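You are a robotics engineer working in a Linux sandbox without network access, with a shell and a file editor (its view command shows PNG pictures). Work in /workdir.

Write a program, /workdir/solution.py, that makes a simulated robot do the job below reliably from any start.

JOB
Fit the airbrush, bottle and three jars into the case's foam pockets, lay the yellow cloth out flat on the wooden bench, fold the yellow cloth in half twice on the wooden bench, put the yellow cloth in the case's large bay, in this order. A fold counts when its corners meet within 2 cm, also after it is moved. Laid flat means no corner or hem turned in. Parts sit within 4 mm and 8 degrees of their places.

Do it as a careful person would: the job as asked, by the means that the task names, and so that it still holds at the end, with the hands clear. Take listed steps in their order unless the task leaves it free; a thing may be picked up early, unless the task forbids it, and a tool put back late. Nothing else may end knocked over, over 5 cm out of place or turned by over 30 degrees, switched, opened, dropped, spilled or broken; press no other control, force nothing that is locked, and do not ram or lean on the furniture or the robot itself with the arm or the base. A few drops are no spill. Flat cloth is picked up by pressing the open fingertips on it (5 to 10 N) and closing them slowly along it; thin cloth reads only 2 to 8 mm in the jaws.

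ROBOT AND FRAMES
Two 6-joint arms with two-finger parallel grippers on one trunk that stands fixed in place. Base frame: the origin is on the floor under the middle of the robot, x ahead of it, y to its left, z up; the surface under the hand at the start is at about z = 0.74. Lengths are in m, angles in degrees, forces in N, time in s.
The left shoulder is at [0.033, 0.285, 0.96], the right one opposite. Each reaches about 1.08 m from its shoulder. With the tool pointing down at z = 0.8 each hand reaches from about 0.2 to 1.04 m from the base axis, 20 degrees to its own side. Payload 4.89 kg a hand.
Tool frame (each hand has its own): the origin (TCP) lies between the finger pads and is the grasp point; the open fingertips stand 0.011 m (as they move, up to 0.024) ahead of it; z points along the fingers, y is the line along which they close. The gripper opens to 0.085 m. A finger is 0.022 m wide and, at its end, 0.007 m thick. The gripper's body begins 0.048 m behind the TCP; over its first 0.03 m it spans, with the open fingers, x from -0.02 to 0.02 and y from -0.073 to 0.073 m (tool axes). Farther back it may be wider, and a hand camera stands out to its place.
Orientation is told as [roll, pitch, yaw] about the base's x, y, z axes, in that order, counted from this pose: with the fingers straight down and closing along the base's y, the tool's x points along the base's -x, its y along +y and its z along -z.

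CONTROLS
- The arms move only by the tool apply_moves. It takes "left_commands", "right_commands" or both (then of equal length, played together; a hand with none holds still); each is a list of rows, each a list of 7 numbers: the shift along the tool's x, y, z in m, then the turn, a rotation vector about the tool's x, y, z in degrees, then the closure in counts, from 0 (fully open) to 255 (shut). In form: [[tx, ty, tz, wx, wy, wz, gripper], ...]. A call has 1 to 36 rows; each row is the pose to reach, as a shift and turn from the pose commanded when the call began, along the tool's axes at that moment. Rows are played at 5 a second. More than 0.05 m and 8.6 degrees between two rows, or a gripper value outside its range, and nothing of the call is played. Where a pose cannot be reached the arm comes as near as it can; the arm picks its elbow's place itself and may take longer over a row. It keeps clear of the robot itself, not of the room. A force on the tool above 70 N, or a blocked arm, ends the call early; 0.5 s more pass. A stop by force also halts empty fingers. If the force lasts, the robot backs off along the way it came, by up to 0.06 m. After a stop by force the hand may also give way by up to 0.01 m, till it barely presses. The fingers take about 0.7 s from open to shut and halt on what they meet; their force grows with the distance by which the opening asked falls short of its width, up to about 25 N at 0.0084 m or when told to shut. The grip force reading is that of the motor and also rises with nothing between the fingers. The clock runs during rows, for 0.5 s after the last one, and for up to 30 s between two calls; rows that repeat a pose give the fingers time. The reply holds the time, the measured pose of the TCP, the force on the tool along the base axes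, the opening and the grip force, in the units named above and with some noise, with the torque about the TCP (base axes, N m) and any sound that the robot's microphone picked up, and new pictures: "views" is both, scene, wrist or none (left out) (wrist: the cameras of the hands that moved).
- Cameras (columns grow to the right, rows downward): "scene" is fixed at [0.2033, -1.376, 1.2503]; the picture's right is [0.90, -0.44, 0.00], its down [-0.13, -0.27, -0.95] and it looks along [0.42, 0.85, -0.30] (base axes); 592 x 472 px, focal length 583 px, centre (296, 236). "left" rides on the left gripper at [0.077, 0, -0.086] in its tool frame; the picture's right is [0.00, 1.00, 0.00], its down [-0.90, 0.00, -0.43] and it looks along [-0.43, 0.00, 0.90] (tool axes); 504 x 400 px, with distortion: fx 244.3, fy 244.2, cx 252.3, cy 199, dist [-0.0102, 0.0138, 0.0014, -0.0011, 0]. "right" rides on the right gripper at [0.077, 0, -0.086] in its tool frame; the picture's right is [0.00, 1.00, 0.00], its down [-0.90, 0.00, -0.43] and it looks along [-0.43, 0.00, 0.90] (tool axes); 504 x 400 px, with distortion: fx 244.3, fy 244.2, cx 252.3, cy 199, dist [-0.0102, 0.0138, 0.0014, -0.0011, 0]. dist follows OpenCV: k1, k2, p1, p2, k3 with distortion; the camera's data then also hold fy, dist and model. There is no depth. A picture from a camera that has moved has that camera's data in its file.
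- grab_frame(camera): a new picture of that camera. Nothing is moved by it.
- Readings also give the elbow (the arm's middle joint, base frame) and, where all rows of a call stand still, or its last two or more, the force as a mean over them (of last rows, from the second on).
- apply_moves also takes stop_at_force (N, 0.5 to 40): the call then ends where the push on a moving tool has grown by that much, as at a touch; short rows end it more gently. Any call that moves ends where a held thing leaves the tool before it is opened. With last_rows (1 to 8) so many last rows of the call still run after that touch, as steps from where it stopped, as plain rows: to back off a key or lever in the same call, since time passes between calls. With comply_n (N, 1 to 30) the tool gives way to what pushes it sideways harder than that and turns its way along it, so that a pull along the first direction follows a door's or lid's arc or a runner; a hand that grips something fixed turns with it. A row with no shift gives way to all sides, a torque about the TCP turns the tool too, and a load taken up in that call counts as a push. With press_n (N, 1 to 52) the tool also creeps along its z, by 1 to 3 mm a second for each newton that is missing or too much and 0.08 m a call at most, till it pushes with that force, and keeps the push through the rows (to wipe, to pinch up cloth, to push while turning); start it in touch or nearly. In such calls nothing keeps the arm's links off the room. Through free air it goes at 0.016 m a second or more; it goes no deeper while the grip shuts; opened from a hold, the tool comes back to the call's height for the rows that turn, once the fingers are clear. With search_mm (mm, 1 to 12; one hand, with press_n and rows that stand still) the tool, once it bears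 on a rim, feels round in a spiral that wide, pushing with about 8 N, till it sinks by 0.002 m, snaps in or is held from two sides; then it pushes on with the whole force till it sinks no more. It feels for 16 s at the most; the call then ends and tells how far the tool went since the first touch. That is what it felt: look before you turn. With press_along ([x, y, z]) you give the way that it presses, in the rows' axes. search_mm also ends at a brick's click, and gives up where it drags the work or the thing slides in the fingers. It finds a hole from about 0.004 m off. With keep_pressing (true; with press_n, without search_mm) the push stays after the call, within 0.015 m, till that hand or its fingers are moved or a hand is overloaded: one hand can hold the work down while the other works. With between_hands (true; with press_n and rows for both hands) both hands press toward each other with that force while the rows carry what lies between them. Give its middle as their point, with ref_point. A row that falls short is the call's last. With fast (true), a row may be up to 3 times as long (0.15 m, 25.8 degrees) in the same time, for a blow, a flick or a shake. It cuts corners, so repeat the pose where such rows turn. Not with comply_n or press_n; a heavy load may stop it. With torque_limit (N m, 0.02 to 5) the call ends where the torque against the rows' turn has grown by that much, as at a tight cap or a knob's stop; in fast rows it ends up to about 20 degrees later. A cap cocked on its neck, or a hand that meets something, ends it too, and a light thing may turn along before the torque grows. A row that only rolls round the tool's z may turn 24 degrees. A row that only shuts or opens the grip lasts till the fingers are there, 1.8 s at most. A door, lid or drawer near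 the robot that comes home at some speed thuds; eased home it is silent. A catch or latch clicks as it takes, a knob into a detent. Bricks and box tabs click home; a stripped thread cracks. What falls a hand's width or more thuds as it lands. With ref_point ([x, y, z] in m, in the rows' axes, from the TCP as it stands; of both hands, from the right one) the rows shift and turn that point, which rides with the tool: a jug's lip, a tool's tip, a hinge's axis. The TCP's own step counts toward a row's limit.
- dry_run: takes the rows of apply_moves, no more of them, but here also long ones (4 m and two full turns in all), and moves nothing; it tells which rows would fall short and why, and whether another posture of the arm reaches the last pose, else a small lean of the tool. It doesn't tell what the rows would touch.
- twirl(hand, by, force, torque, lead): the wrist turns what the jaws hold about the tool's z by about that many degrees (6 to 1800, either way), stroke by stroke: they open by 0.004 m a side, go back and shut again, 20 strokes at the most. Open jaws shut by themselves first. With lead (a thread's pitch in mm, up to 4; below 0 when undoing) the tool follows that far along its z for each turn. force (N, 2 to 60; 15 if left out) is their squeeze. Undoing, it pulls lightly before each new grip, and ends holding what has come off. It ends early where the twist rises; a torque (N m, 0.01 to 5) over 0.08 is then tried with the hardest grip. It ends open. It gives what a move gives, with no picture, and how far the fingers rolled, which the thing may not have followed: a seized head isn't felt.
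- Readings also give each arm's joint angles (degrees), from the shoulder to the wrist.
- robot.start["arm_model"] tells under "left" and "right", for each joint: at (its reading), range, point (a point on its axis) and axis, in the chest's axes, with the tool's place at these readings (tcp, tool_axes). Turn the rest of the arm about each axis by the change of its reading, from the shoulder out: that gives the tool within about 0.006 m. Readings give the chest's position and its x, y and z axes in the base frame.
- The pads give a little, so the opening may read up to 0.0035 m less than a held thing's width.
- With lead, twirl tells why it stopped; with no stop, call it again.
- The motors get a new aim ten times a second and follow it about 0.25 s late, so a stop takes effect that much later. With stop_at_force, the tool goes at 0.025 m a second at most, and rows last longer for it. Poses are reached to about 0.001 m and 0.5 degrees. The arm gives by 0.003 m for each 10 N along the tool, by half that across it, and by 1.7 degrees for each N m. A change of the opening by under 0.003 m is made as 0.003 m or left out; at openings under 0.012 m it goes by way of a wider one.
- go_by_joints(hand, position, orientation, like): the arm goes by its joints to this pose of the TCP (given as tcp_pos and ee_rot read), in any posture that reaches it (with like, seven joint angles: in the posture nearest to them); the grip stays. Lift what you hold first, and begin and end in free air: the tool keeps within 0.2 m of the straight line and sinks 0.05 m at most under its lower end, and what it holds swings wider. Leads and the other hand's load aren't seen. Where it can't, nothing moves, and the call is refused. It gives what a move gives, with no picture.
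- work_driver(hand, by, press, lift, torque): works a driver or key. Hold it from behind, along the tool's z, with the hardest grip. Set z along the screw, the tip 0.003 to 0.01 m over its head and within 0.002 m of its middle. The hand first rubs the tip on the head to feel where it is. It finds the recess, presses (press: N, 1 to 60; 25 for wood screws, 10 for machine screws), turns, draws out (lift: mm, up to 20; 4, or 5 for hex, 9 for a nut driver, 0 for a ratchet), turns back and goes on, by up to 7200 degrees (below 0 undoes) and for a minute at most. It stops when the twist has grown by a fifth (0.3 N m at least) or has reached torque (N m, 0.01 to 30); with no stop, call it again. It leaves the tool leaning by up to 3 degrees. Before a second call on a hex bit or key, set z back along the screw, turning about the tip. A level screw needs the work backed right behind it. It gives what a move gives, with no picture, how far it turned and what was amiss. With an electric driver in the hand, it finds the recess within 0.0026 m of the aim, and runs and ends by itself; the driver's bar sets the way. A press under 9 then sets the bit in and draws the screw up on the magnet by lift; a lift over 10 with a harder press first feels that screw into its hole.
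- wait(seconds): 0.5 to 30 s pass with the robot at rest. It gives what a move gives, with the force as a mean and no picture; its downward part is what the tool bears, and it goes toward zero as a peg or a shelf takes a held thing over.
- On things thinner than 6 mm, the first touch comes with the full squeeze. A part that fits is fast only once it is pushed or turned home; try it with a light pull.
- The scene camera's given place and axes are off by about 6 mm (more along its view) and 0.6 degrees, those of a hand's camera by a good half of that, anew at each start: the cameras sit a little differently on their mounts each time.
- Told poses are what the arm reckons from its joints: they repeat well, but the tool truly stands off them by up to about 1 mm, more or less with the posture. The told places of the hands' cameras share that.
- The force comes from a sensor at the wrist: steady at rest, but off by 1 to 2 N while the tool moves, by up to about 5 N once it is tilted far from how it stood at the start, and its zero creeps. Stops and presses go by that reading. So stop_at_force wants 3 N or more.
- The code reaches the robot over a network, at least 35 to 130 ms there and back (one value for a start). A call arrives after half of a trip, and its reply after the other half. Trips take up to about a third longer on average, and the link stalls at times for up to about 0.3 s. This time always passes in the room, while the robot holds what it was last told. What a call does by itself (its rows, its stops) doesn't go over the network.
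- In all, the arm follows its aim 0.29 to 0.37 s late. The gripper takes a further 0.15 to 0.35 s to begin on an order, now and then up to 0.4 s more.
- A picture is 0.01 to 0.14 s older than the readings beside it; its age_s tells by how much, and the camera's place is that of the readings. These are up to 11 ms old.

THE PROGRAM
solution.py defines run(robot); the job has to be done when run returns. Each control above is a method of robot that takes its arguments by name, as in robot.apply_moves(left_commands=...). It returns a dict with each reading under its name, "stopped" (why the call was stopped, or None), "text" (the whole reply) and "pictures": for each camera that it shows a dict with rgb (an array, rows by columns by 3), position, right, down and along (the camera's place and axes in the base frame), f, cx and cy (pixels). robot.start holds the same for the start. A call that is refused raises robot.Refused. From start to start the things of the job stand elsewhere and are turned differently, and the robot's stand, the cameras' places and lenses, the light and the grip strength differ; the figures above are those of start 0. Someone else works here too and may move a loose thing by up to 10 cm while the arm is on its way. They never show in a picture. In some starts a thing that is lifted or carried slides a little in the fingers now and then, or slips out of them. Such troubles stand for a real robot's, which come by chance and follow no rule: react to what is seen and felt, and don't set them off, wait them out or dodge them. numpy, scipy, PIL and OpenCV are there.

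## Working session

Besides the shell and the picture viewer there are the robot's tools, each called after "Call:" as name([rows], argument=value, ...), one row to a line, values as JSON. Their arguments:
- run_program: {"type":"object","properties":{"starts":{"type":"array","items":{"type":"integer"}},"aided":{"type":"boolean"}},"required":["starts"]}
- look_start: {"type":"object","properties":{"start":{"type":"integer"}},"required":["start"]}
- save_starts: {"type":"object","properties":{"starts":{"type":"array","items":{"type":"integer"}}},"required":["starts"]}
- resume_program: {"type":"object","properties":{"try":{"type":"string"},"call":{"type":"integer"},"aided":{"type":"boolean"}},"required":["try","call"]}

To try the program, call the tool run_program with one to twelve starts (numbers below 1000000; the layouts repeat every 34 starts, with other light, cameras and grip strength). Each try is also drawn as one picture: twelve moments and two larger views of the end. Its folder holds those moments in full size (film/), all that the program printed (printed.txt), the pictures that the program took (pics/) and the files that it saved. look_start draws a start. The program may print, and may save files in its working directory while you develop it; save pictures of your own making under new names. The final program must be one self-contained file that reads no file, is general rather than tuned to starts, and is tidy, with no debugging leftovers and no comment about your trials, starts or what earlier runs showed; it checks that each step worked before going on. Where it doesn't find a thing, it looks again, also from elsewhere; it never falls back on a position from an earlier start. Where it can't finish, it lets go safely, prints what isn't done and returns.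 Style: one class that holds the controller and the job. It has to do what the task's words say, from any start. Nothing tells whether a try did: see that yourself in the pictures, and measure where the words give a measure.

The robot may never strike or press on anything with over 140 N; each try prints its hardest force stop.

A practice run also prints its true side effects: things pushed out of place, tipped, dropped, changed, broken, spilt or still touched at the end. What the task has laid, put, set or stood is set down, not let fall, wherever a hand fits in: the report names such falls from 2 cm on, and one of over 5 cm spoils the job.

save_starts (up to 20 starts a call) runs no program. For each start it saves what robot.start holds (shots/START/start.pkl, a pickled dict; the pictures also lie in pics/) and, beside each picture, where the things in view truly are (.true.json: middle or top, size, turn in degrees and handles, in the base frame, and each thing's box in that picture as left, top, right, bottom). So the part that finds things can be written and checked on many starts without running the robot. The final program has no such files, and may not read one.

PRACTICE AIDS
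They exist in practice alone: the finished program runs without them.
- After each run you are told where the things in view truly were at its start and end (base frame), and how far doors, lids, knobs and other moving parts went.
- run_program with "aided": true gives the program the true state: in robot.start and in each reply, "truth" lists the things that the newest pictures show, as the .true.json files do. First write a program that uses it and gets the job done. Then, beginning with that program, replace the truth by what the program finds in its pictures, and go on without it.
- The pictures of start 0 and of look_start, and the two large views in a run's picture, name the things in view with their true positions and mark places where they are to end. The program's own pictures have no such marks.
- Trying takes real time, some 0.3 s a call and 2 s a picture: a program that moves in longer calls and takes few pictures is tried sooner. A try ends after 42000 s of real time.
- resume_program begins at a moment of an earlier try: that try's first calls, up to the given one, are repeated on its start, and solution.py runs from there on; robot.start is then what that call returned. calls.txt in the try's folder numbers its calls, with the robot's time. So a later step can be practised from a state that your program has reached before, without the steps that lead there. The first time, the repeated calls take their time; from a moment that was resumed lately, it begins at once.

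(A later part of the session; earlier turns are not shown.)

```bash
cd /workdir && cat src/60_space.py src/70_air.py src/dev.py exp/r0.py exp/c7.py exp/common.py tools/build.py
```

```text
    # ------------------------------------------------------------------ room on the bench

    def free(self, points, lowest=0.0, edge=True):
        """Level distance of points from the bench's ends and from all that stands higher than so much on it."""
        x, y = points[..., 0], points[..., 1]
        gaps = [self.bench.far - x, self.bench.left - y, y - self.bench.right] + [x - self.bench.near] * edge
        return np.min(gaps + [outside(box, points) for box in self.boxes.values() if box.top > self.top + lowest], axis=0)

    def free_map(self, lowest=0.0, edge=True):
        """The same as free, as a function that is quick for very many points."""
        table = self.free(np.moveaxis(np.mgrid[0:1.3:0.003, -0.9:0.9:0.003], 0, -1), lowest, edge)
        return lambda points: table[tuple(np.moveaxis(np.clip(np.rint((points[..., :2] + [0, 0.9]) / 0.003), 0, np.array(table.shape) - 1).astype(int), -1, 0))]

    def bench_grid(self, step):
        x, y = np.mgrid[max(self.bench.near, 0.3):1.0:step, -0.45:0.55:step]
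        return np.column_stack([x.ravel(), y.ravel(), np.full(x.size, self.top)])

    def within_reach(self, hand, points, nearest=0.33, farthest=0.88):
        span = np.linalg.norm((points - self.arms[hand].base)[..., :2], axis=-1)
        return (span > nearest) & (span < farthest)

    def note_packed(self):
        self.boxes.update({index: part_box(self.place_of(index)) for index in self.packed})

    def push(self, name, away):
        """Slides the board or the case a little, square to its sides; the case is pushed from within its bay."""
        box = self.boxes[name]
        axes = turn(UP, box.yaw)
        side = int(np.argmax(np.abs(away @ axes)))
        way = axes[:, side] * np.sign(away @ axes[:, side])
        distance = min(MOST_PUSH - norm(box.middle - self.homes[name]), box.middle[1] - box.half @ np.abs(axes[1, :2]) - self.bench.right)
        if name == "case":
            wall = axes @ BAY_MIDDLE @ way + BAY_SIZE[side] / 2
        else:
            wall = -box.half[side]
        opening = 0.04 if name == "case" else 0.075
        for hand in sorted(HANDS, key=lambda hand: norm(box.middle - self.arms[hand].base)):
            for grips in self.grip_choices({hand: (box.middle + (wall - 0.021) * way, np.cross(UP, way))}, opening, level=False):
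                p, R = lifted(grips[hand], 0.0025)
                if distance > 0.008 and self.room(hand, p + (0.01 + distance) * way, R) > -0.02:
                    self.come({hand: (p + 0.03 * UP, R)}, opening)
                    self.go(hand, p, speed=0.025, stop_at_force=6)
                    start = self.pose(hand)[0]
                    self.shift([hand], (0.01 + distance) * way, speed=0.02, stop_at_force=25)
                    box.middle = box.middle + max((self.pose(hand)[0] - start) @ way - 0.01, 0) * way
                    self.shift([hand], -0.01 * way, speed=0.05)
                    self.rise([hand])
                    return

    def make_room(self):
        """Widens the space between the board and the case, where the cloth wouldn't lie free in it."""
        self.note_packed()
        grips = self.abreast(np.array([0.55, 0.0, self.top + 0.3]), CLOTH_SIDE - 2 * SIDE_IN)
        for name, other, wanted in (("board", "case", 0.025), ("case", "board", 0.015)):
            lay = self.plan_lay([(grips, 0), (grips, 180)], oblong(0.24, CLOTH_SIDE, CLOTH_SIDE), 0.27, slide=0.05, height=0.07)
            if "board" in self.boxes and (lay is None or lay.gap < wanted):
                self.push(name, self.boxes[name].middle - self.boxes[other].middle)
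                self.case = at_height(self.boxes["case"].middle, self.top), self.case[1]
                self.survey()
                self.note_packed()

    # ------------------------------------------------------------------ the cloth in the air

    def side_poses(self, hand, point, pitches):
        """Headings and axes in which a hand may come at a hanging point, the easiest first."""
        ahead = heading(point - self.arms[hand].base)
        for swing, pitch in itertools.product((0, 15, -15, 30, -30, 45, 60), pitches):
            course = ahead - self.side(hand) * swing
            yield toward(course), tool(0, pitch, course)

    def station(self, holder):
        """A place high over free bench to hang the cloth, and a pose from which the other hand sees it there."""
        hand = OTHER[holder]
        grid = self.bench_grid(0.02)
        grid = grid[self.within_reach(holder, grid, 0.36, 0.69) & self.within_reach(hand, grid, 0.55, 0.9)]
        merit = np.minimum(self.free(grid, 0.02), 0.14) + np.minimum(self.free(grid, 0.05, edge=False), 0.17) - 0.15 * np.abs(grid[:, 1] + 0.1 * self.side(hand))
        for spot in grid[np.argsort(-merit)]:
            place = spot + HANG_HEIGHT * UP
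            if self.room(holder, place, tool(yaw=-90 * self.side(holder)), margin=3.0) < 0:
                continue
            for course, R in self.side_poses(hand, place, (-62, -52)):
                p = spot + 0.22 * UP - 0.29 * course - R @ CAMERA_PLACE
                if self.room(hand, p, R) > 0.02:
                    return place, (p, R)
        raise Trouble("there is no room to hang the cloth up")

    def keep_hold(self, hands):
        if not all(self.opening(hand) > HOLDS_CLOTH for hand in hands):
            raise Trouble("the cloth has slipped out of the jaws")

    def find_tip(self, holder):
        """Hangs the cloth up and spins it before the other hand's camera; gives its lowest corner in the holder's axes."""
        hand = OTHER[holder]
        place, viewpoint = self.station(holder)
        spins = [tool(yaw=heading(place - self.arms[holder].base) - self.side(holder) * spin) for spin in (145, 100, 55, 10)]
        p, R = self.pose(hand)
        self.closure[hand] = 0
        self.move({holder: [self.pose(holder), (place, spins[0])], hand: [(p + [0, 0.05 * self.side(hand), 0], R), viewpoint]}, turn_speed=42)
        self.cloth_at = at_height(place, self.top)
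        self.rest(1.0)
        views = []
        for R in spins:
            self.go(holder, place, R, turn_speed=42)
            self.keep_hold([holder])
            views.append(in_tool_axes(self.look(hand), self.pose(holder)))
        tip = hanging_tip(views, 0.022)
        if tip is None or not 0.12 < tip.length < 0.5:
            raise Trouble("the hanging cloth isn't to be seen")
        return tip

    def take_tip(self, holder, tip):
        """The free hand comes at the hanging corner edge-on and takes it by its faces; False where it misses."""
        hand, p = OTHER[holder], self.pose(holder)[0]
        best = None
        for order, (course, axes) in enumerate(self.side_poses(hand, p, (-70, -60))):
            for way, height in itertools.product((tip.along, -tip.along), (0.14, 0.11, 0.17, 0.22)):
                yaw = heading(course) - heading(TOOL_DOWN @ way)
                place, spun = at_height(p, self.top + height + tip.grip[2]), tool(yaw=yaw)
                target = place + spun @ tip.grip
                before = target - 0.095 * course
                gap = min(self.room(holder, place, spun, margin=2.0), self.room(hand, target, axes), self.room(hand, before, axes, margin=6.0))
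                merit = min(gap, 0.02) - 2e-4 * order - 5e-5 * abs(wrap(yaw + 90 * self.side(holder))) - 0.1 * max(way @ tip.grip, 0)
                if best is None or merit > best[0]:
                    best = (merit, place, spun, target, before, axes)
        _, place, spun, target, before, axes = best
        self.move({holder: [(place, spun)], hand: [(before, axes)]}, turn_speed=40)
        self.rest(1.0)
        self.go(hand, target, axes, speed=0.12)
        self.jaws([hand], 0.0, rows=2)
        if self.opening(hand) > HOLDS_CLOTH:
            return True
        self.jaws([hand], FULL_OPENING)
        self.go(hand, before)
        return False

    def level_hands(self, low, goals):
        """Swings the hand that holds the lower end up round the other one, till both are at their goals."""
        high = OTHER[low]
        start = {hand: self.pose(hand) for hand in HANDS}
        first, last = start[low][0] - start[high][0], goals[low][0] - goals[high][0]
        ways = {hand: self.between(hand, start[hand], goals[hand])[0] for hand in HANDS}
        targets = {hand: [] for hand in HANDS}
        for t in (0.25, 0.5, 0.75, 1.0):
            p, R = ways[high](t)
            line = unit(unit(first) * np.cos(t * np.pi / 2) + unit(last) * np.sin(t * np.pi / 2))
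            targets[high].append((p, R))
            targets[low].append((p + line * (norm(first) + t * (norm(last) - norm(first)) - 0.02 * np.sin(t * np.pi)),
                                 ways[low](t)[1]))
        return self.move(targets, speed=0.2, turn_speed=42)

    def abreast(self, middle, span):
        """Both hands side by side and pointing down, their cameras outward."""
        return {hand: (middle + [0, self.side(hand) * span / 2, 0], tool(yaw=-90 * self.side(hand))) for hand in HANDS}

    def span(self):
        return norm(self.pose("left")[0] - self.pose("right")[0])

    def stretch(self):
        """Draws the cloth taut between the hands, gently."""
        for rows in (9, 8, 8, 8):
            self.keep_hold(HANDS)
            (p, R), span = self.pose("left"), self.span()
            self.play({"left": [(p, R)] * rows}, press_n=3, press_along=[float(v) for v in R.T @ unit(p - self.pose("right")[0])])
            if self.span() < span + 0.012:
                break
        self.keep_hold(HANDS)

    def find_diagonal(self, holder):
        """Passes the hanging cloth from hand to hand, by its lowest corner, till the hands hold two opposite corners."""
        by_corner = False
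        for _ in range(7):
            tip = self.find_tip(holder)
            if self.take_tip(holder, tip):
                self.level_hands(OTHER[holder], self.abreast(self.cloth_at + 0.38 * UP, max(self.span() - 0.025, 0.17)))
                if by_corner and tip.length > 0.38 and min(map(self.opening, HANDS)) > HOLDS_CLOTH:
                    return self.stretch()
                if self.opening(OTHER[holder]) > HOLDS_CLOTH:
                    self.jaws([holder], FULL_OPENING, rows=2)
                    holder, by_corner = OTHER[holder], True
        raise Trouble("the cloth's corners weren't found")


import pickle, time, sys, os, json
LOG = open('dev.txt', 'w', buffering=1)
PK = open('log2.pkl', 'wb')
_print = print
def say(*a): _print(*a, file=LOG)
def print(*a, **k): say('PRINT', *a); _print(*a, **k)
np.set_printoptions(precision=4, suppress=True, linewidth=200)
mm = lambda v: np.round(1000 * np.asarray(v, float), 1)
class Tap:
    def __init__(s, robot, job): s.r, s.j, s.start, s.Refused, s.n = robot, job, robot.start, robot.Refused, 0; s.spent = {}
    def __getattr__(s, name):
        f = getattr(s.r, name)
        def g(**k):
            s.n += 1; t = time.time()
            if t - s.j.t0 > s.j.limit: raise SystemError('real time is up')
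            out = f(**k); s.spent[name] = s.spent.get(name, 0) + time.time() - t
            if name == 'grab_frame': s.j.frame = out
            return out
        return g
class Dev(Job):
    def __init__(s, robot):
        s.log = []; s.t0 = time.time(); s.limit = 1800
        super().__init__(Tap(robot, s))
        s.T = robot.start.get('truth')
    def look(s, camera, tag=''):
        v = super().look(camera)
        s.T = s.frame.get('truth', s.T)
        v.index = len(s.log); tag = tag or ' '.join(sys._getframe(k).f_code.co_name for k in (1, 2, 3) if sys._getframe(k).f_code.co_name[0] != '<')
        tag = tag.replace('look ', '')
        pic = {k: x for k, x in s.frame['pictures'][camera].items() if k != 'rgb'}
        e = dict(cam=camera, tag=tag, pic=pic, truth=s.frame.get('truth'), mount=s.mount[camera], wood=s.wood.get(camera), call=s.robot.n,
                 reading={k: x for k, x in s.reading.items() if k not in ('pictures', 'text', 'arm_model', 'truth')})
        s.log.append(tag); pickle.dump(e, PK); PK.flush()
        say('  look', v.index, camera, tag, 'call', s.robot.n)
        return v
    def play(s, poses, closures=None, **o):
        lee = s.leeway(poses)
        ok = super().play(poses, closures, **o)
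        r = s.reading
        say('   [%d %.0f/%.0f]' % (s.robot.n, r['clock'], time.time() - s.t0), ' | '.join(f"{h[0]} {r[h+'_tcp_pos']} {r[h+'_ee_rot']} w={r[h+'_gripper_width']} F={r[h+'_ft_force']}" + (f" T={r[h+'_torque']}" if 'press_n' in o else '') for h in poses), sys._getframe(1).f_code.co_name, sys._getframe(2).f_code.co_name, 'lee %.3f' % lee, (r['stopped'] or '')[:70],
              *[l[:200] for l in r['text'].split('\n') if 'out of reach' in l or 'sound' in l or 'heard' in l or 'search' in l])
        return ok
    def true(s, name):
        return [o for o in (s.T or []) if o['name'] == name]
    def versus(s, part):
        T = s.true({'jar': 'mixing jar', 'bottle': 'cleaner bottle', 'airbrush': 'airbrush'}[part.kind.name]); m = middle_of(part)
        txt = f'{part.kind.name} {getattr(part,"score",0):.2f} at {m.round(3)} tilt {degrees_between(part.R[:,2],UP):.0f}'
        if T:
            o = min(T, key=lambda o: norm(m - o['centre'])); txt += f' err {mm(m - o["centre"])} true tilt {o["tilt"]}'
        return txt
    def inspect(s, point):
        f = super().inspect(point); say('INSPECT', point.round(3), [s.versus(p) for p in f]); return f
    def search_parts(s, n):
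        super().search_parts(n); say('SEARCH', n, [s.versus(p) for p in s.parts])
    def note_case(s, views, guess, *tries):
        ok = super().note_case(views, guess, *tries); T = s.true('airbrush case')
        say('CASE', ok, *([s.case[0], heading(s.case[1][:, 0])] if ok else []), *([mm(s.case[0][:2] - T[0]['centre'][:2]), round(wrap(heading(s.case[1][:, 0]) - T[0]['yaw']), 1)] if T and ok else [])); return ok
    def take(s, part, grip):
        say('TAKE', s.versus(part), grip.hand, 'slant', grip.slant, 'gap %.3f' % grip.gap); super().take(part, grip); say('TOOK', s.opening(grip.hand))
    def lower(s, hand, pose):
        d = super().lower(hand, pose); say('LOWER', mm(d), s.force(hand)); return d
    def misfit(s, index, views):
        part = super().misfit(index, views); say('SITS', index, part and s.versus(part)); return part
    def stands_empty(s, index, views):
        e = super().stands_empty(index, views)
        if e: say('EMPTY', index)
        return e
    def corners(s):
        c = s.true('yellow cloth')
        return np.array(c[0]['own_corners']) if c and 'own_corners' in c[0] else None
    def state(s):
        """true measures: sides, diagonals, pair gaps, spread"""
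        C = s.corners()
        if C is None: return None
        d = lambda i, k: norm(C[i] - C[k]); sides = np.array([d(i, (i + 1) % 4) for i in range(4)]); diag = np.array([d(0, 2), d(1, 3)])
        pairs = min(sides[[0, 2]], sides[[1, 3]], key=max)
        return Record(C=C, sides=sides, diag=diag, pairs=pairs, spread=max(*sides, *diag), open=s.true('yellow cloth')[0].get('lies_open'))
    def tell(s, tag):
        t = s.state()
        if t: say('TRUE', tag, 'open', t.open, 'sides', mm(t.sides).round(), 'diag', mm(t.diag).round(), 'z', mm(t.C[:, 2] - .74).round())
    def near(s, hands):
        C = s.corners()
        if C is None: return ''
        out = []
        for h in hands:
            p, R = s.pose(h); k = int(np.linalg.norm(C - p, axis=1).argmin()); out.append(f'{h[0]} c{k} {mm((C[k] - p) @ R).round()} w={mm(s.opening(h))}')
        return ' | '.join(out)
    def see_cloth(s, *a, **k):
        sh = super().see_cloth(*a, **k); b = bounds(sh)
        say('SHAPE', len(s.log) - 1, 'area %.2f sure %.2f' % (sh.area / CLOTH_SIDE ** 2, sh.sure.mean()), 'size', mm(b.size), 'ex %.1f lack %.1f' % (1000 * b.excess, 1000 * b.lack), 'blunt', mm(b.blunt),
            'tips', [(round(t.angle), round(1000 * t.flaw)) for t in tips(sh)])
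        s.tell('seen'); return sh
    def find_tip(s, holder):
        t = super().find_tip(holder); C = s.corners(); p, R = s.pose(holder)
        say('TIP', holder, 'len %.3f miss %.3f' % (t.length, t.miss), 'grip', mm(t.grip).round(), 'along %.0f' % heading(t.along), *(['true', mm((C[C[:, 2].argmin()] - p) @ R).round(), s.near([holder])] if C is not None else [])); return t
    def take_tip(s, holder, tip):
        ok = super().take_tip(holder, tip); say('TOOKTIP', ok, [mm(s.opening(h)) for h in HANDS]); return ok
    def stretch(s):
        super().stretch(); say('STRETCH %.3f' % s.span())
    def pinch(s, grips, opening, force=8, drift=0.0):
        ok = super().pinch(grips, opening, force, drift); s.look(list(grips)[-1], 'pinched')
        say('PINCH', sys._getframe(1).f_code.co_name, ok, [(h[0], mm(g[0][:2]).round().tolist(), round(heading(g[1][:, 1]))) for h, g in grips.items()], s.near(grips)); return ok
    def drag(s, lay):
        say('DRAG', sys._getframe(1).f_code.co_name, list(lay.hold), 'end', lay.end[:2], 'out %.0f swing %.0f lean %d gap %.3f' % (lay.out, lay.swing, lay.lean, getattr(lay, 'gap', 0)))
        s.why = sys._getframe(1).f_code.co_name; super().drag(lay)
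        if s.why != 'open_out': s.look(list(lay.hold)[0], 'dragged'); s.tell('dragged')
    def carry_to(s, goals):
        ok = super().carry_to(goals)
        if sys._getframe(1).f_code.co_name == 'drag' and s.why in ('fold', 'stow'): s.look('scene', 'hanging'); s.tell('hanging')
        return ok
    def land(s, hands, back=0.0):
        super().land(hands, back); s.look(hands[0], 'landed')
    def smooth_out(s, out):
        say('SMOOTH outer_only', s.outer_only); super().smooth_out(out)
    def tug(s, shape, side):
        m = s.cloth_at; ok = super().tug(shape, side); say('TUG', ok, 'way %.0f led %.0f fault %.0f by %.0f' % (heading(-side.inward), heading(s.led), 1000 * side.fault, 1000 * norm(s.cloth_at - m))); return ok
    def spread(s, corners, shape, depth):
        say('SIDES', [(round(heading(-x.inward)), round(1000 * x.fault)) for x in s.best_sides(shape)], 'try', round(heading(corners['left'].p + corners['right'].p - 2 * shape.middle)))
        return super().spread(corners, shape, depth)
    def push(s, name, away):
        m = s.boxes[name].middle; super().push(name, away); say('PUSH', name, mm(s.boxes[name].middle - m))
    def cloth(s, cam='scene', tag=''):
        s.look(cam, tag); c = s.true('yellow cloth')[0]
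        say('CLOTH', tag, {k: c[k] for k in c if k not in ('name', 'box', 'corners')})
        return np.array(c['own_corners'])
    def save(s):
        say('TIME', round(time.time() - s.t0), {k: round(v) for k, v in s.robot.spent.items()}, 'cpu', round(time.process_time()), 'pictures', len(s.log))
        import resource; say('MEM', resource.getrusage(0).ru_maxrss // 1000)


def run(robot):
    j = Dev(robot)
    try:
        experiment(j)
    except Exception as e:
        import traceback; say(traceback.format_exc()); print('ERR', repr(e)[:120])
    finally:
        j.save()

def restore(j, run='014_start46'):
    f = open(f'/workdir/runs/{run}/log2.pkl', 'rb'); L = []
    try:
        while 1: L.append(pickle.load(f))
    except EOFError: pass
    for e in L:
        if e['wood'] is not None: j.wood[e['cam']] = e['wood']; j.mount[e['cam']] = e['mount']
    j.bench = Record(near=.45, far=1.24, right=-.6, left=.59)
    j.case = np.array([.684, -.4355, .74]), turn(UP, -160.2)
    j.boxes = {'case': box_at(j.case[0], -160.2, CASE_SIZE, .74 + CASE_SIZE[2]), 'board': box_at((.603, .325), -79, BOARD_SIZE, .748),
               'shirt': box_at((.947, .382), 0, (.25, .28), .81, .08)}
    j.packed = set(range(5)); j.note_packed()
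    j.cloth_at = at_height(j.true('yellow cloth')[0]['centre'], .74); j.why = 'fold'
def peek(j, point, course, hand='right', far=.2, pitch=-28, high=.13):
    R = tool(0, pitch, course); p = at_height(point, .74 + high) - far * toward(course) - R @ CAMERA_PLACE
    j.travel({hand: (p, R)}, brisk=True, opening=FULL_OPENING)
def rel(j, tag, hand):
    C = j.corners(); p, R = j.pose(hand); say('REL', tag, 'w', mm(j.opening(hand)), mm((C - p) @ R).round().tolist(), 'spread %.0f' % (1000 * j.state().spread))
def result(j, tag):
    sh = j.see_cloth(.3, 1); C = j.corners(); b = bounds(sh)
    print(tag, 'spread %.0f' % (1000 * j.state().spread), mm(C - [*C.mean(0)[:2], .74]).round().astype(int).tolist(), 'size', mm(b.size).round()); return sh
def strip(j):
    C = j.corners(); a = unit((C[1] + C[2] - C[0] - C[3]) * [1, 1, 0]); b = np.cross(UP, a); b *= np.sign(b @ (j.cloth_at - C.mean(0)))
    return at_height(C.mean(0), 0) + .165 * b, a, b
def finish2(j, hand, a, depth, height=.034):
    grips = {hand: j.pose(hand)}
    lay = j.plan_lay([(grips, heading(a)), (grips, heading(-a))], oblong(depth, .165, .165), depth, slide=.06, height=height)
    j.go(hand, at_height(j.pose(hand)[0], .74 + depth + FINGER_REACH + .03), speed=.14)
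    fold(j, lay); j.release([hand], toward(lay.out)); return toward(lay.out)
def fold(j, lay): j.drag(lay)
def experiment(j):
    q = open('/workdir/exp/queue.txt').read().strip().split('\n'); open('/workdir/exp/queue.txt', 'w').write('\n'.join(q[1:]))
    j.limit = 1500; restore(j); print(q[0]); j.tell('start'); eval(q[0], globals(), dict(j=j)); print('real', round(time.time() - j.t0))

import traceback
_neat = neat
def neat(shape, folds, lays):
    seen, t = _neat(shape, folds, lays), JOB.state()
    good = bool(t) and [np.abs(t.sides - .33).max() < .009 and np.abs(t.diag - .4667).max() < .016, t.pairs.max() < .025, t.spread < .04][folds]
    forced = bool(t) and [lays >= 8 and shape.area > .95 * .1089 and np.abs(t.sides - .33).max() < .02, t.pairs.max() < .04, t.spread < .05][folds]
    say('NEAT', folds, lays, 'seen', seen, 'true', good, 'forced' * bool(forced and not good))
    return seen or good or forced
def experiment(j):
    global JOB; JOB = j; j.limit = 7000
    n = int(os.getcwd().split('start')[-1]); V = STARTS.index(n) if n in STARTS else 0
    count = Record(lay=0, fold=0, stow=0, probe=V >= 6, back=False)
    smooth, fold, stow, flatten, has = j.smooth_out, j.fold, j.stow, j.flatten, j.has_layers
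    def my_smooth(out):
        j.outer_only = bool((V + count.lay) % 2); count.lay += 1; smooth(out)
    def my_flatten(shape, lays):
        front = [x for x in sides(shape) if x.inward @ j.led < -.8]
        if j.tugged and count.back and front and shape.area > .9 * .1089:
            count.back = False
            if j.tug(shape, front[0]): return
        flatten(shape, lays); count.back = j.tugged
    def my_fold(shape, spines):
        k = (V + count.fold + count.probe) % 3
        j.set_back = (0.006 if V % 3 == 1 else 0.002, 0.004)
        j.hem_in, j.hem_lean, j.fold_force = [(FOLD_IN, 0, 10), (0.009, 22, 8), (FOLD_IN, 0, 4)][k]
        if spines: say('FOLDVAR', k, 'probe' * count.probe)
        j.has_layers = lambda sp: has(sp) and not (sp and count.probe)
        out = fold(shape, spines)
        if spines:
            count.fold += not count.probe; count.probe = False
        return out
    def my_stow(shape, spines):
        j.scoop_in, j.scoop_lean = [(.03, 5), (.042, 5), (.03, 0), (.022, 5)][(V + count.stow) % 4]; count.stow += 1
        say('STOWVAR', j.scoop_in, j.scoop_lean); j.spines = stow(shape, spines); return j.spines
    j.smooth_out, j.fold, j.stow, j.flatten = my_smooth, my_fold, my_stow, my_flatten
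    j.calibrate()
    try: j.pack()
    except Trouble as t:
        print('pack failed', t); j.put_down()
        for k, part in enumerate(j.parts): j.boxes[f'part{k}'] = part_box(part)
    print('packed', round(j.reading['clock']), round(time.time() - j.t0))
    for k in range(4):
        try:
            if k == 0: j.make_room()
            j.put_cloth_away(); break
        except (SystemError, Trouble): raise
        except Exception: say(traceback.format_exc()); print('bug'); j.put_down()
    t = j.state(); print('stowed', round(j.reading['clock']), round(time.time() - j.t0), t and mm(t.spread))
    try: j.check_all()
    except Trouble as t: print('check', t)
    j.note_packed()
    for k in range(1, 3):
        if j.state().spread > .035 or time.time() - j.t0 > j.limit - 500: break
        j.stow(j.see_cloth(), j.spines); j.see_cloth(); print('again', mm(j.state().spread))
STARTS = [16, 18, 19, 20, 21, 22, 23, 15, 46, 40, 47, 42]
def which_start(j):
    import os
    return int(os.getcwd().split('start')[-1].split('_')[0])
def setup(j):
    T=json.load(open(f'/workdir/shots/{which_start(j)%34}/pics/000_scene.true.json'))['things']
    get=lambda n:[o for o in T if o['name']==n]
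    b=get('wooden bench')[0]['top']
    j.bench=Record(near=b[0]-.395,far=b[0]+.395,left=b[1]+.595,right=b[1]-.595)
    for n,top in(('airbrush case',.80),('airbrush board',.748)):
        o=get(n)[0]; j.boxes[n]=box_at(o['centre'],o['yaw'],o['size'],top)
    j.boxes['shirt']=box_at([b[0]+.1,b[1]+.387],0,[.26,.26],.85)
    for k,o in enumerate(get('mixing jar')+get('cleaner bottle')): j.boxes[k]=box_at(o['centre'],0,[.06,.06],.74+2*(o['centre'][2]-.74))
import json
def overhead(j,p,z=1.14,tag=''):
    h='left' if p[1]>-.02 else 'right'
    best=None
    for yaw in (0,heading(p-j.arms[h].base),90,-90,180):
        R=tool(0,0,yaw); q=at_height(p,z)-.085*toward(yaw)-R@CAMERA_PLACE
        if j.room(h,q,R)>.01: break
    j.travel({h:(q,R),OTHER[h]:j.park(OTHER[h])},brisk=True,opening=.085); return j.cloth(h,tag)
def cloth_mid(j): return np.array(j.true('yellow cloth')[0]['centre'])
def near(j,C,h):
    d=np.linalg.norm(C-j.pose(h)[0],axis=1); return int(d.argmin()),round(float(d.min()),3)
def let_go(j,hands,w=.05,by=None):
    j.jaws(hands,w,rows=2); j.move({h:[(j.pose(h)[0]+(by if by is not None else 0),j.pose(h)[1]),(j.pose(h)[0]+(by if by is not None else 0)+.08*UP,j.pose(h)[1])] for h in hands},speed=.15)
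def bite(j):
    mid=cloth_mid(j); overhead(j,mid,tag='heap'); v=add_colours(as_view(j.log[-1]['pic']))
    m=patches(yellow(v),100)[0]; P=on_plane(v,np.argwhere(opened(m,6))[:,::-1],j.top+.02); c=P.mean(0)
    d=np.linalg.norm(P-c,axis=1)+.5*np.minimum(j.free(P),.06); far=P[d.argmax()]; u=unit(far-c); p=far-.025*u
    A='right' if p[1]<.2 else 'left'
    g=j.grip_choices({A:(p,np.cross(UP,u))})[0]; ok=j.pinch(g,.06,6); say('bite',ok,j.opening(A)); j.shift([A],.2*UP)
    return A
def open_in_air(j,rise):
    A=bite(j); side={'left':1,'right':-1}
    for rnd in range(5):
        B=OTHER[A]; place,view=j.station(A)
        j.closure[B]=0; j.move({A:[j.pose(A),(place,j.pose(A)[1])],B:[(j.pose(B)[0]+[0,.05*side[B],0],j.pose(B)[1]),view]})
        L=j.hanging_length(A)
        if L<.1: say('lost'); A=bite(j); continue
        j.go(A,at_height(place,min(place[2],j.top+.15+L)))
        S=j.hanging_shape(A,L); L2=S[:,2].max(); C=np.array(j.true('yellow cloth')[0]['own_corners'])
        p,R=j.pose(A); say('AIR',rnd,'len',L,round(L2,3),'true low',(C[C[:,2].argmin()]-p)@R,'held',near(j,C,A),j.opening(A))
        done=L2>.37 and rnd>0
        hold=j.hold_on(S,rise if done else .022); ok=j.take_in_air(A,*hold); C=j.cloth(B,'took'); say('AIR hold',hold,ok,j.opening(B),near(j,C,B),(C[near(j,C,B)[0]]-j.pose(B)[0])@j.pose(B)[1])
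        if not ok: j.jaws([B],.08); j.go(B,j.pose(B)[0]-.08*j.pose(B)[1][:,2]); continue
        d=j.span(); sp=max(d-.025,.17)
        j.level_hands(B,j.abreast(at_height(place,j.top+.38)+[0,0,0],sp))
        if done: return
        j.jaws([A],.085,rows=2); A=B
def tri_lay(j):
    d=j.stretch(); C=j.cloth('scene','diag'); say('AIR span',d,[near(j,C,h) for h in HANDS],C[:,2].min()-j.pose('left')[0][2])
    u,v=np.mgrid[0:1.01:.2,-1:1.01:.2]; out=np.c_[(.02-.27*u).ravel(),(v*(.24-.19*u)).ravel(),0*u.ravel()]
    g={h:j.pose(h) for h in HANDS}
    pl=max([p for p in (j.plan_lay(g,o,out,.22,False,height=.032) for o in (0,180)) if p],key=lambda p:p.gap); say('tri plan',pl.end,pl.out,pl.gap)
    j.carry_to({h:w[0] for h,w in pl.points.items()}); j.drag(pl.points); let_go(j,HANDS)
    return pl.end-.08*toward(pl.out)
def square(depth,half=.165):
    u,v=np.mgrid[0:1.01:.125,-1:1.01:.25]; return np.c_[(.33*(1-u)-depth).ravel(),(v*half).ravel(),0*u.ravel()]
def sides(C): return np.array([norm(C[i]-C[(i+1)%4]) for i in range(4)]+[norm(C[0]-C[2]),norm(C[1]-C[3])])
"""build.py [experiment]: joins src into solution.py"""
import glob,sys
def source(): return ''.join(open(f).read() for f in sorted(glob.glob('/workdir/src/[0-9]*.py')))
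if __name__=='__main__':
    s=source()
    if len(sys.argv)>1: s+=open('/workdir/src/dev.py').read()+open(f'/workdir/exp/{sys.argv[1]}.py').read()
    else: s+='\ndef run(robot):\n    Job(robot).run()\n'
    compile(s,'solution.py','exec'); open('/workdir/solution.py','w').write(s)
```

```bash
cd /workdir && ls runs | tr '\n' ' ' && cat tools/story.sh && for r in 021 022 023 024; do cat runs/${r}_*/printed.txt | cut -c1-220; done
```

```text
003_start0 004_start12 004_start16 005_start10 005_start12 005_start14 005_start16 005_start18 005_start20 005_start39 005_start5 006_start1 006_start12 006_start14 006_start16 006_start18 006_start20 006_start5 006_start8 007_start12 007_start16 007_start39 007_start46 007_start5 007_start50 008_start114 008_start12 008_start148 008_start38 008_start46 008_start6 008_start80 009_start0 009_start1 009_start10 009_start11 009_start2 009_start3 009_start4 009_start5 009_start6 009_start7 009_start8 009_start9 010_start0 010_start1 010_start2 010_start3 010_start5 010_start7 011_start0 011_start1 011_start13 011_start17 011_start2 011_start8 013_start1 013_start10 013_start11 013_start12 013_start14 013_start15 013_start3 013_start4 013_start5 013_start6 013_start7 013_start9 014_start15 014_start16 014_start18 014_start19 014_start20 014_start21 014_start22 014_start23 014_start40 014_start42 014_start46 014_start47 015_start20 016_start20 017_start46 018_start46 019_start46 020_start46 021_start46 022_start46 023_start46 024_start46 #!/bin/bash
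# story.sh run start... : compact cloth story
r=$1; shift
for s in "$@"; do echo "=== $s"; python3 - runs/${r}_start$s/dev.txt <<'P'
import re,sys,os
t=open(sys.argv[1]).read(); t=t[t.index('PRINT packed'):] if 'PRINT packed' in t else t; out=''; clock=''
nums=lambda s:','.join(str(round(float(x))) for x in re.findall(r'-?\d+\.?\d*',s))
for l in t.split('\n'):
    m=re.match(r'\s+\[\d+ (\d+)/',l)
    if m:
        clock=m[1]
        if re.search('stopped|heard|out of reach',l): out+=' !'+l.split('lee')[0].split()[-1]+':'+l.split('lee')[1][:50]
        continue
    w=l.split()
    if not w: continue
    if w[0]=='SHAPE': out+=f'\n{clock} #{w[1]} a{w[3][1:] if w[3][0]=="0" else w[3]} '+nums(re.search(r'size \[(.*?)\]',l)[1])
    elif l.startswith('TRUE seen'): out+=' T'+nums(re.search(r'sides \[(.*?)\]',l)[1])
    elif w[0]=='NEAT': out+=f' N{w[1]}{w[4][0]}{w[6][0]}'+('f' if len(w)>7 else '')
    elif w[0]=='PINCH': out+=f' P.{w[1][:4]}{"" if w[2]=="True" else "!"}'+'/'.join(re.findall(r'w=([\d.]+)',l))
    elif w[0]=='TIP': out+=f' tip{w[3][2:]}'
    elif w[0]=='TOOKTIP': out+='+' if w[1]=='True' else '-'
    elif w[0]=='STRETCH': out+=f' S{w[1][2:]}'
    elif w[0]=='DRAG': out+=' D'+re.search(r'out (\S+)',l)[1]+'/'+re.search(r'swing (\S+)',l)[1]
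    elif w[0]=='SMOOTH': out+=' sm'+w[2][0]
    elif w[0]=='TUG': out+=f' TUG{w[1][0]}({w[3]},{w[5]},{w[9]})'
    elif w[0] in('FOLDVAR','STOWVAR'): out+=' '+w[0][0]+'V'+'_'.join(w[1:])
    elif w[0]=='PRINT': out+=' <'+' '.join(w[1:]).replace('trying again: ','')[:40]+'>'
print(out)
P
done
classic(j, then=dict(side='hem'))
w [4.8 7.2]
released [[5, 2, 10], [2, -4, 3], [2, 0, 1], [-8, 3, 17]]
fold2 spread 13 [[4, 0, 5], [0, -4, 3], [0, 0, 1], [-4, 4, 11]] size [171. 170.]
swing 28
w [4.1]
stowed spread 37 [[9, 7, 22], [2, 4, 16], [-16, -10, 16], [5, 0, 45]] size [168. 156.]
in bay True
ironed spread 34 [[10, 4, 5], [0, 14, 5], [-20, -12, 5], [10, -6, 17]] size [176. 156.]
real 530
classic(j, force=14, thick=.0016, most=12, then=dict(side='hem', inset=.03, force=20, thick=.0028))
w [5.3 7.7]
released [[6, 6, 8], [2, -7, 3], [2, -3, 1], [-10, 4, 19]]
fold2 spread 13 [[6, 5, 5], [0, -6, 3], [0, -2, 1], [-6, 3, 9]] size [172. 167.]
swing 29
w [2.9]
stowed spread 84 [[34, 16, 5], [-30, -14, 5], [-36, -24, 5], [32, 23, 15]] size [195. 165.]
in bay False
ironed spread 91 [[38, 17, 5], [-34, -16, 5], [-40, -25, 5], [36, 24, 13]] size [192. 165.]
real 481
classic(j, force=10, thick=.002, most=12, then=dict(side='apex', d=.048, gap=.006, force=10, thick=.0035, most=12, lean=20, ironed=False))
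w [4.8 7.9]
released [[4, -1, 9], [2, -2, 3], [2, 1, 1], [-8, 1, 17]]
fold2 spread 12 [[2, -2, 5], [2, -2, 3], [2, 1, 1], [-6, 2, 10]] size [169. 167.]
swing -59
w [3.1]
stowed spread 43 [[-4, -8, 6], [-7, -8, 5], [26, 10, 5], [-16, 8, 12]] size [171. 170.]
in bay True
real 462
classic(j, force=10, thick=.002, most=12, then=dict(side='hem', d=.064, gap=.01, inset=.05, force=11, thick=.0033, most=7, lean=25, wide=.05))
w [6.7 7.9]
released [[4, 0, 6], [2, -4, 3], [2, 0, 1], [-8, 2, 17]]
fold2 spread 11 [[4, 0, 5], [0, -3, 3], [0, 1, 1], [-4, 2, 11]] size [170. 170.]
swing 28
w [8.4]
stowed spread 16 [[7, 4, 5], [-6, -5, 6], [-7, -1, 5], [5, 3, 7]] size [173. 168.]
in bay True
ironed spread 16 [[8, 3, 5], [-5, -5, 6], [-8, -1, 5], [5, 4, 7]] size [172. 169.]
real 568
```

```bash
cd /workdir && cat src/50_pack.py
```

```text
    # ------------------------------------------------------------------ packing the parts

    def place_of(self, index):
        """A part as it would sit in one of the pockets."""
        kind, place = PLACES[index]
        p, R = placed(self.case, (place, np.eye(3)))
        return Record(kind=kind, p=p, R=R)

    def packed_parts(self):
        return [self.place_of(index) for index in self.packed]

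    def stands_empty(self, index, views):
        """Whether a pocket's orange floor shows."""
        place = self.place_of(index)
        floor = at_height(place.p, self.top + POCKET_FLOOR) + (np.linspace(-0.05, 0.05, 21)[:, None] * place.R[:, 0] if index == 0 else 0.007 * RING)
        shares = [sample(tinted(view, "orange") * view.seen, project(view, floor)).mean() for view in views]
        return max(shares) > 0.35

    def sits(self, part, index):
        """Whether a part is where one of the pockets would hold it."""
        place, axis = self.place_of(index), 0 if part.kind is AIRBRUSH else 2
        off = middle_of(part) - middle_of(place)
        return (part.kind is place.kind and norm(off[:2]) < 0.0045 and -0.008 < off[2] < 0.006
                and degrees_between(part.R[:, axis], place.R[:, axis]) < 7)

    def misfit(self, index, views):
        """The part that lies on a pocket without sitting in it; or None."""
        place = self.place_of(index)
        if place.kind is AIRBRUSH:
            starts = [(place.p + 0.007 * UP, place.R @ turn(toward(way), 9)) for way in range(0, 360, 90)]
            fits = [refine_part(AIRBRUSH, views, *start) for start in [(place.p, place.R)] + starts]
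            part = max(fits, key=lambda fit: fit.score + 0.04 * (fit is fits[0]))
            if part.score > 0.55:
                return None if self.sits(part, index) else self.grounded(part, views)
        near = lambda p: outside(part_box(place), p) < 0.04
        return next((part for part in self.loose_parts(views, near) if outside(part_box(part), place.p) < 0.015), None)

    def loose_parts(self, views, wanted):
        """The parts that the views show outside the pockets."""
        on_bench = lambda p: self.bench.near < p[0] < self.bench.far and self.bench.right < p[1] < self.bench.left + 0.02
        on_foam = lambda p: outside(case_boxes(self.case)[1], p) < 0.02 and wanted(p)
        found = [Record(**{**vars(part), "kind": JAR}) for part in find_parts(JAR_ON_FOAM, views, self.top, on_foam) if part.score > 0.7]
        found = distinct(found + [part for kind in KINDS for part in find_parts(kind, views, self.top, lambda p: on_bench(p) and wanted(p))])
        doubtful = lambda part: part.score < 0.7 and any(outside(part_box(other), middle_of(part)) < 0.008 for other in self.packed_parts())
        return [self.grounded(part, views) for part in found
                if not doubtful(part) and not any(self.sits(part, index) for index in range(len(PLACES)))]

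    def ground(self, points, margin=0.0):
        """The height of what things rest on at the points."""
        under = [box for name, box in self.boxes.items() if name == "board"] + case_boxes(self.case)[:2]
        return np.max([np.where(outside(box, points) < margin, box.top, self.top) for box in under], axis=0)

    def grounded(self, part, views):
        """A part as it was found, put on what it rests on where it is about there; steady if it lies true on that."""
        kind, p, R = part.kind, part.p, part.R
        flat = kind is AIRBRUSH or lying(part)
        feet = p + np.array([[-0.04, 0, 0], [0.02, 0, 0]]) @ R.T if kind is AIRBRUSH else middle_of(part)[None]
        ground, tilt = self.ground(feet).max(), degrees_between(R[:, 2], UP)
        over = middle_of(part)[2] - ground - (kind.radius if flat else kind.length / 2)
        steady = min(tilt, abs(tilt - 90)) < (20 if kind is AIRBRUSH else 8) and over < 0.005
        if steady:
            R = turn(UP, heading(R[:, 2])) @ turn([0, 1, 0], 90) if lying(part) else turn(UP, heading(R[:, 0]))
            p = middle_of(part) - over * UP - (kind is not AIRBRUSH) * kind.length / 2 * R[:, 2]
        return Record(kind=kind, p=p, R=R, score=part.score, views=views, steady=steady and self.ground(feet, -0.004).min() == ground)

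    def search_parts(self, round_number):
        """Looks for the loose parts all over the bench; later rounds also look from nearer by and into the case."""
        views = self.survey()
        if self.case is None:
            raise Trouble("the case isn't to be seen")
        self.packed = {index for index in range(len(PLACES)) if not self.stands_empty(index, views)}
        if round_number:
            shift = 0.04 * (round_number % 3 - 1)
            views = self.sweep([(x + shift, left, left - 0.5) for x, left in itertools.product((0.36, 0.5, 0.64, 0.78), (0.5, 0.25))], 0.22)
        self.parts = self.loose_parts(views, lambda p: round_number > 0 or outside(self.boxes["case"], p) > 0)

    def inspect(self, point):
        """Looks closely at a place and notes the parts round it; gives those."""
        top = max([box.top for box in map(part_box, self.parts) if outside(box, point) < 0.02], default=self.top)
        views = self.close_up(point, max(top + 0.065, self.top + 0.13))
        found = self.loose_parts(views, lambda p: norm((p - point)[:2]) < 0.13)
        self.parts = distinct(found + [part for part in self.parts if norm((middle_of(part) - point)[:2]) > 0.05])
        return [part for part in found if any(part is kept for kept in self.parts)]

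    def obstacles(self, but):
        """Boxes for all that fingers must keep off, but for one part."""
        parts = [part for part in self.parts if part is not but] + self.packed_parts()
        at_home = but.kind is AIRBRUSH and norm((but.p - self.place_of(0).p)[:2]) < 0.008
        return ([box for name, box in self.boxes.items() if name == "board"] + [part_box(part) for part in parts],
                [] if at_home else case_boxes(self.case))

    def hand_room(self, hand, pose, opening, boxes):
        """Clearance of an arm and its fingers; height over a thing counts fourfold."""
        gap = min(self.room(hand, *pose), self.apart(self.others_parked({hand: pose})))
        points = pose[0] + finger_points(opening) @ pose[1].T
        return min(gap, 4 * (points[:, 2].min() - self.top),
                   *(np.maximum(outside(box, points), 4 * (points[:, 2] - box.top)).min() for box in boxes))

    def bare(self, points):
        """How far points are from anything but bare wood."""
        return sample(self.bench.bare, ((np.asarray(points) - self.bench.grid[0, 0])[..., 1::-1]) / MAP_STEP)

    def grips_on(self, part):
        """Ways to take a part, the best first: the hand, its pose, the part's pose with it, and the fingers' slant to the part."""
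        kind, axis = part.kind, part.R[:, 2]
        if kind is AIRBRUSH:
            choices = [(part.R, 0, behind, flip, 0) for behind in (0.0048, 0.0025) for flip in (0, 180)]
        elif lying(part):
            R = turn(UP, heading(axis)) @ turn([0, 1, 0], degrees_between(axis, UP))
            choices = [(R @ turn(UP, roll), slant, kind.radius * share, flip, min(abs(slant - 45), 25) + 2 * abs(roll))
                       for slant, share, flip, roll in itertools.product((45, 35, 55, 65, 90, 110), (0.5, 0.2), (0, 180), (0, 18, -18))]
            choices += [(R @ turn(UP, roll), 90, 0.003, flip, 80) for roll in (0, 15, -15, 30, -30) for flip in (90, -90) if kind is JAR]
        else:
            R = turn(np.cross(UP, axis), degrees_between(axis, UP)) if axis[2] < 0.99 else np.eye(3)
            choices = [(R @ turn(UP, yaw), 0, 0.0, 0, 0) for yaw in range(0, 360, 15)]
            choices += [(R @ turn(UP, yaw), 25, 0.002, flip, 60) for yaw in range(0, 360, 30) for flip in (0, 180)]
        boxes, found = sum(self.obstacles(part), []), []
        for hand, (R, slant, behind, flip, cost) in itertools.product(HANDS, choices):
            axes = R @ turn([0, 1, 0], -slant) @ tool(yaw=flip)
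            width, place = (kind.length, kind.length / 2 * UP) if flip % 180 else (2 * kind.radius, kind.grip_at)
            grip = backed((part.p + part.R @ place, axes), finger_reach(width) - behind)
            if self.room(hand, *grip) < -0.004:
                continue
            gap = min(self.hand_room(hand, backed(grip, back), width + 0.016, boxes) for back in (0, 0.035, 0.07))
            if gap > -0.004:
                roll = abs(self.posture(hand, *grip).joints[5])
                merit = min(gap, 0.009) + 0.6 * behind - 1e-4 * cost - 1e-5 * roll
                found.append((merit, Record(hand=hand, pose=grip, held=relative(grip, (part.p, R)), slant=slant, gap=gap, width=width)))
        found = [grip for _, grip in sorted(found, key=lambda entry: -entry[0])]
        return [grip for grip in found if grip.gap > 0.003] or found

    @staticmethod
    def tool_for(held, pose):
        """The tool's pose that puts what it holds at a pose."""
        R = pose[1] @ held[1].T
        return pose[0] - R @ held[0], R

    def carry_way(self, kind, start, end):
        """Waypoints that carry a part just clear of what lies between two poses."""
        line = np.linspace(start[0], end[0], 20)
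        boxes = [*self.boxes.values(), *([self.heap] if self.heap else []), *map(part_box, self.parts + self.packed_parts())]
        tops = [box.top for box in boxes if outside(box, line).min() < max(0.07, 0.7 * kind.length) and outside(box, start[0]) > -0.1]
        height = max(max(tops, default=self.top) + 0.015 + kind.hang, start[0][2] + 0.025, end[0][2] + 0.04)
        return [(at_height(p, height), R) for p, R in (start, end)]

    def can_carry(self, kind, hand, start, end):
        way = [start] + self.carry_way(kind, start, end)
        legs = self.between(hand, way[1], way[2])[0]
        rows = {hand: [legs(t) for t in np.linspace(0, 1, 12)], OTHER[hand]: [self.park(OTHER[hand])] * 12}
        return self.leeway(rows) > 0.004

    def pocket_for(self, part, grips):
        """A grip and an empty pocket that the part can go to straight away, with its turn there; or None."""
        kind = part.kind
        if lying(part) or not part.steady:
            return None
        yaws = (0,) if kind is AIRBRUSH else (0, 180, 20, -20, 160, -160)
        for grip, index, yaw in itertools.product(grips, range(len(PLACES)), yaws):
            if PLACES[index][0] is kind and index not in self.packed and not grip.slant:
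                place = self.place_of(index)
                end = self.tool_for(grip.held, (place.p, place.R @ turn(UP, yaw)))
                if (self.hand_room(grip.hand, end, grip.width + 0.012, self.obstacles(part)[0]) > 0.004
                        and self.room(grip.hand, *lifted(end, 0.12), margin=6.0) > 0.01 and self.can_carry(kind, grip.hand, grip.pose, end)):
                    return grip, index, yaw
        return None

    def spot_for(self, part, grips):
        """A grip, and the part's pose on bare wood that both hands reach: standing if it can be stood. Or None."""
        kind, grid = part.kind, self.bench_grid(0.02)
        grid = grid[self.within_reach("left", grid, 0.36, 0.86) & self.within_reach("right", grid, 0.36, 0.86)]
        boxes = sum(self.obstacles(part), [])
        for grip in [grip for grip in grips if grip.slant < 90][:5] + [grip for grip in grips if grip.slant >= 90][:5]:
            goals = []
            for yaw in range(0, 360, 30):
                R = turn(UP, yaw) @ turn([0, 1, 0], 90 * (grip.slant >= 90))
                height = kind.radius if kind is AIRBRUSH or grip.slant >= 90 else 0.0
                ends = np.array([-0.065, 0, 0.065])[:, None] * R[:, 0] if kind is AIRBRUSH else np.array([0, kind.length])[:, None] * R[:, 2]
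                under = grid[:, None] + np.vstack([ends, -0.06 * (R @ grip.held[1].T)[:, 2]])
                gap = np.min([self.bare(under) + 0.02 * (np.arange(len(ends) + 1) == len(ends))] + [outside(box, under) for box in boxes], axis=(0, 2))
                merit = np.minimum(gap, 0.075) - 0.03 * np.linalg.norm(grid[:, :2] - [0.55, 0], axis=1) - 0.02 * R[0, 2]
                goals += [(merit[k], (grid[k] + height * UP, R)) for k in np.argsort(-merit)[:24:2] if gap[k] > kind.radius + 0.012]
            for _, goal in sorted(goals, key=lambda entry: -entry[0])[:80]:
                end = self.tool_for(grip.held, goal)
                if (min(self.hand_room(grip.hand, backed(end, back), grip.width + 0.016, boxes) for back in (0, 0.05)) > 0.008
                        and self.can_carry(kind, grip.hand, grip.pose, end)):
                    return grip, goal
        return None

    def take(self, part, grip):
        """Closes the jaws on a part, if it is still where it was."""
        kind, hand, self.held_width = part.kind, grip.hand, grip.width
        self.come({hand: backed(grip.pose, 0.07)}, grip.width + 0.016 + np.clip(2 * grip.gap - 0.012, 0, 0.008))
        view = add_marks(self.look(hand))
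        seen = refine_part(kind, part.views + [view], part.p, part.R)
        if part_scores(kind, [view], seen.p[None], seen.R)[0] < 0.3:
            raise Trouble(f"the {kind.name} has moved")
        p = grip.pose[0] + (middle_of(seen) - middle_of(part)) * [1, 1, 0]
        if not self.go(hand, p, speed=0.025, stop_at_force=6) and norm(self.pose(hand)[0] - p) > 0.004:
            self.move({hand: [backed(self.pose(hand), 0.06)]}, speed=0.06)
            raise Trouble(f"the fingers met something on the way to the {kind.name}")
        self.jaws([hand], 0.0, rows=3)
        self.jaws([hand], 0.0)
        if not self.holds(hand):
            self.let_go(hand)
            raise Trouble(f"the jaws missed the {kind.name}")

    def holds(self, hand):
        return -0.007 < self.opening(hand) - self.held_width < 0.004

    def let_go(self, hand):
        self.jaws([hand], max(self.opening(hand), self.held_width) + 0.013, rows=3)
        self.rest()
        self.move({hand: [backed(self.pose(hand), 0.065)]}, speed=0.08)

    def bring(self, hand, kind, end):
        """Carries a held part till the tool is over a pose, and looks."""
        if not self.move({hand: self.carry_way(kind, self.pose(hand), end)}, speed=0.15, turn_speed=36) or not self.holds(hand):
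            raise Trouble(f"the {kind.name} was lost on the way")
        return self.look(hand)

    def lower(self, hand, end):
        """Lowers the tool toward a pose, feeling its way over the last stretch; gives how far short it stopped."""
        if self.move({hand: [(at_height(end[0], self.pose(hand)[0][2]), end[1]), lifted(end, 0.022)]}, speed=0.06, turn_speed=20):
            self.move({hand: [lifted(end, -0.006)]}, speed=0.01, stop_at_force=5)
        return self.pose(hand)[0][2] - end[0][2]

    def set_down(self, part, grip, goal):
        """Sets a held part down on bare wood; False where something is in the way there."""
        end = self.tool_for(grip.held, goal)
        view = self.bring(grip.hand, part.kind, end)
        held = Record(kind=part.kind, p=goal[0] + self.pose(grip.hand)[0] - end[0], R=goal[1])
        hide(view, [body + way for body in part_bodies(held) for way in (0.008 * RING[::6] - 0.005 * UP)])
        pixels = project(view, at_height(goal[0], self.top) + (part.kind.radius + 0.008) * RING)
        seen = sample(view.seen, pixels) > 0.99
        if (sample(tinted(view, "wood") ** 0.3, pixels)[seen] < 0.3).sum() > 4:
            return False
        if self.lower(grip.hand, end) > 0.015:
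            return False
        self.let_go(grip.hand)
        self.parts.append(Record(kind=part.kind, p=goal[0], R=goal[1], score=1.0))
        return True

    def fit_in(self, part, grip, index, yaw):
        """Puts a held part into a pocket; False where it doesn't go in."""
        hand, kind = grip.hand, part.kind
        end = lambda: self.tool_for(grip.held, (self.place_of(index).p, self.case[1] @ turn(UP, yaw)))
        for _ in range(2):
            view = self.bring(hand, kind, end())
            p, R = placed(self.pose(hand), grip.held)
            if not self.check_case([view], [Record(kind=kind, p=p, R=R)]):
                return False
            short = self.lower(hand, end())
            if 0.003 < short < 0.02 and self.holds(hand):
                self.play({hand: [self.pose(hand)] * 3}, press_n=8, search_mm=4)
            if self.pose(hand)[0][2] - end()[0][2] < 0.005 or not self.holds(hand):
                self.let_go(hand)
                return True
        return False

    def check_pockets(self, indices):
        """Looks whether some pockets hold their parts as they should, and takes out a part that sits badly."""
        places = [self.place_of(index) for index in indices]
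        views = [add_marks(view) for view in self.close_up(np.mean([place.p for place in places], axis=0), self.top + CLEAR_HEIGHT)]
        if not self.check_case(views):
            raise Trouble("the case has moved")
        self.packed -= {index for index in indices if self.stands_empty(index, views)}
        for index in self.packed & set(indices):
            part = self.misfit(index, views)
            if part:
                self.packed.discard(index)
                self.advance(part)
                return False
        return self.packed.issuperset(indices)

    def advance(self, part):
        """Takes a part one step on: into its pocket, or else to where it is better to be had. False if it is hemmed in."""
        grips = self.grips_on(part)
        plan = self.pocket_for(part, grips) or self.spot_for(part, grips)
        if not plan:
            return False
        grip, into_pocket = plan[0], len(plan) == 3
        self.take(part, grip)
        self.parts = [other for other in self.parts if other is not part]
        origin = self.pose(grip.hand)
        if not (self.fit_in if into_pocket else self.set_down)(part, *plan):
            self.bring(grip.hand, part.kind, origin)
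            self.lower(grip.hand, origin)
            self.let_go(grip.hand)
            raise Trouble(f"the {part.kind.name} couldn't be put where it was to go")
        if into_pocket:
            self.packed.add(plan[1])
            self.check_pockets([plan[1]])
        return True

    def pack(self):
        """Fits all parts into their pockets."""
        searches, put_off, stale = 0, [], True
        for _ in range(PACK_STEPS):
            missing = [kind for index, (kind, _) in enumerate(PLACES) if index not in self.packed]
            due = [part for kind in missing for part in sorted(self.parts, key=lambda part: -part.score) if part.kind is kind]
            try:
                if stale or (missing and not due):
                    if searches > 4:
                        break
                    searches, stale = searches + 1, False
                    self.search_parts(searches - 1)
                elif not missing:
                    if self.check_pockets(range(len(PLACES))):
                        return
                else:
                    part = min(due, key=lambda part: sum(norm(middle_of(part) - p) < 0.03 for p in put_off) - (part.score == 1))
                    put_off.append(middle_of(part))
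                    found = [new for new in self.inspect(put_off[-1]) if new.kind is part.kind and norm((middle_of(new) - put_off[-1])[:2]) < 0.05]
                    if found and self.advance(found[0]):
                        searches, put_off = 0, []
                    stale = not found and part.score > 0.6
            except Trouble as trouble:
                print("trying again:", trouble)
                self.put_down()
                stale = True
        raise Trouble("not every part is in its pocket")
```

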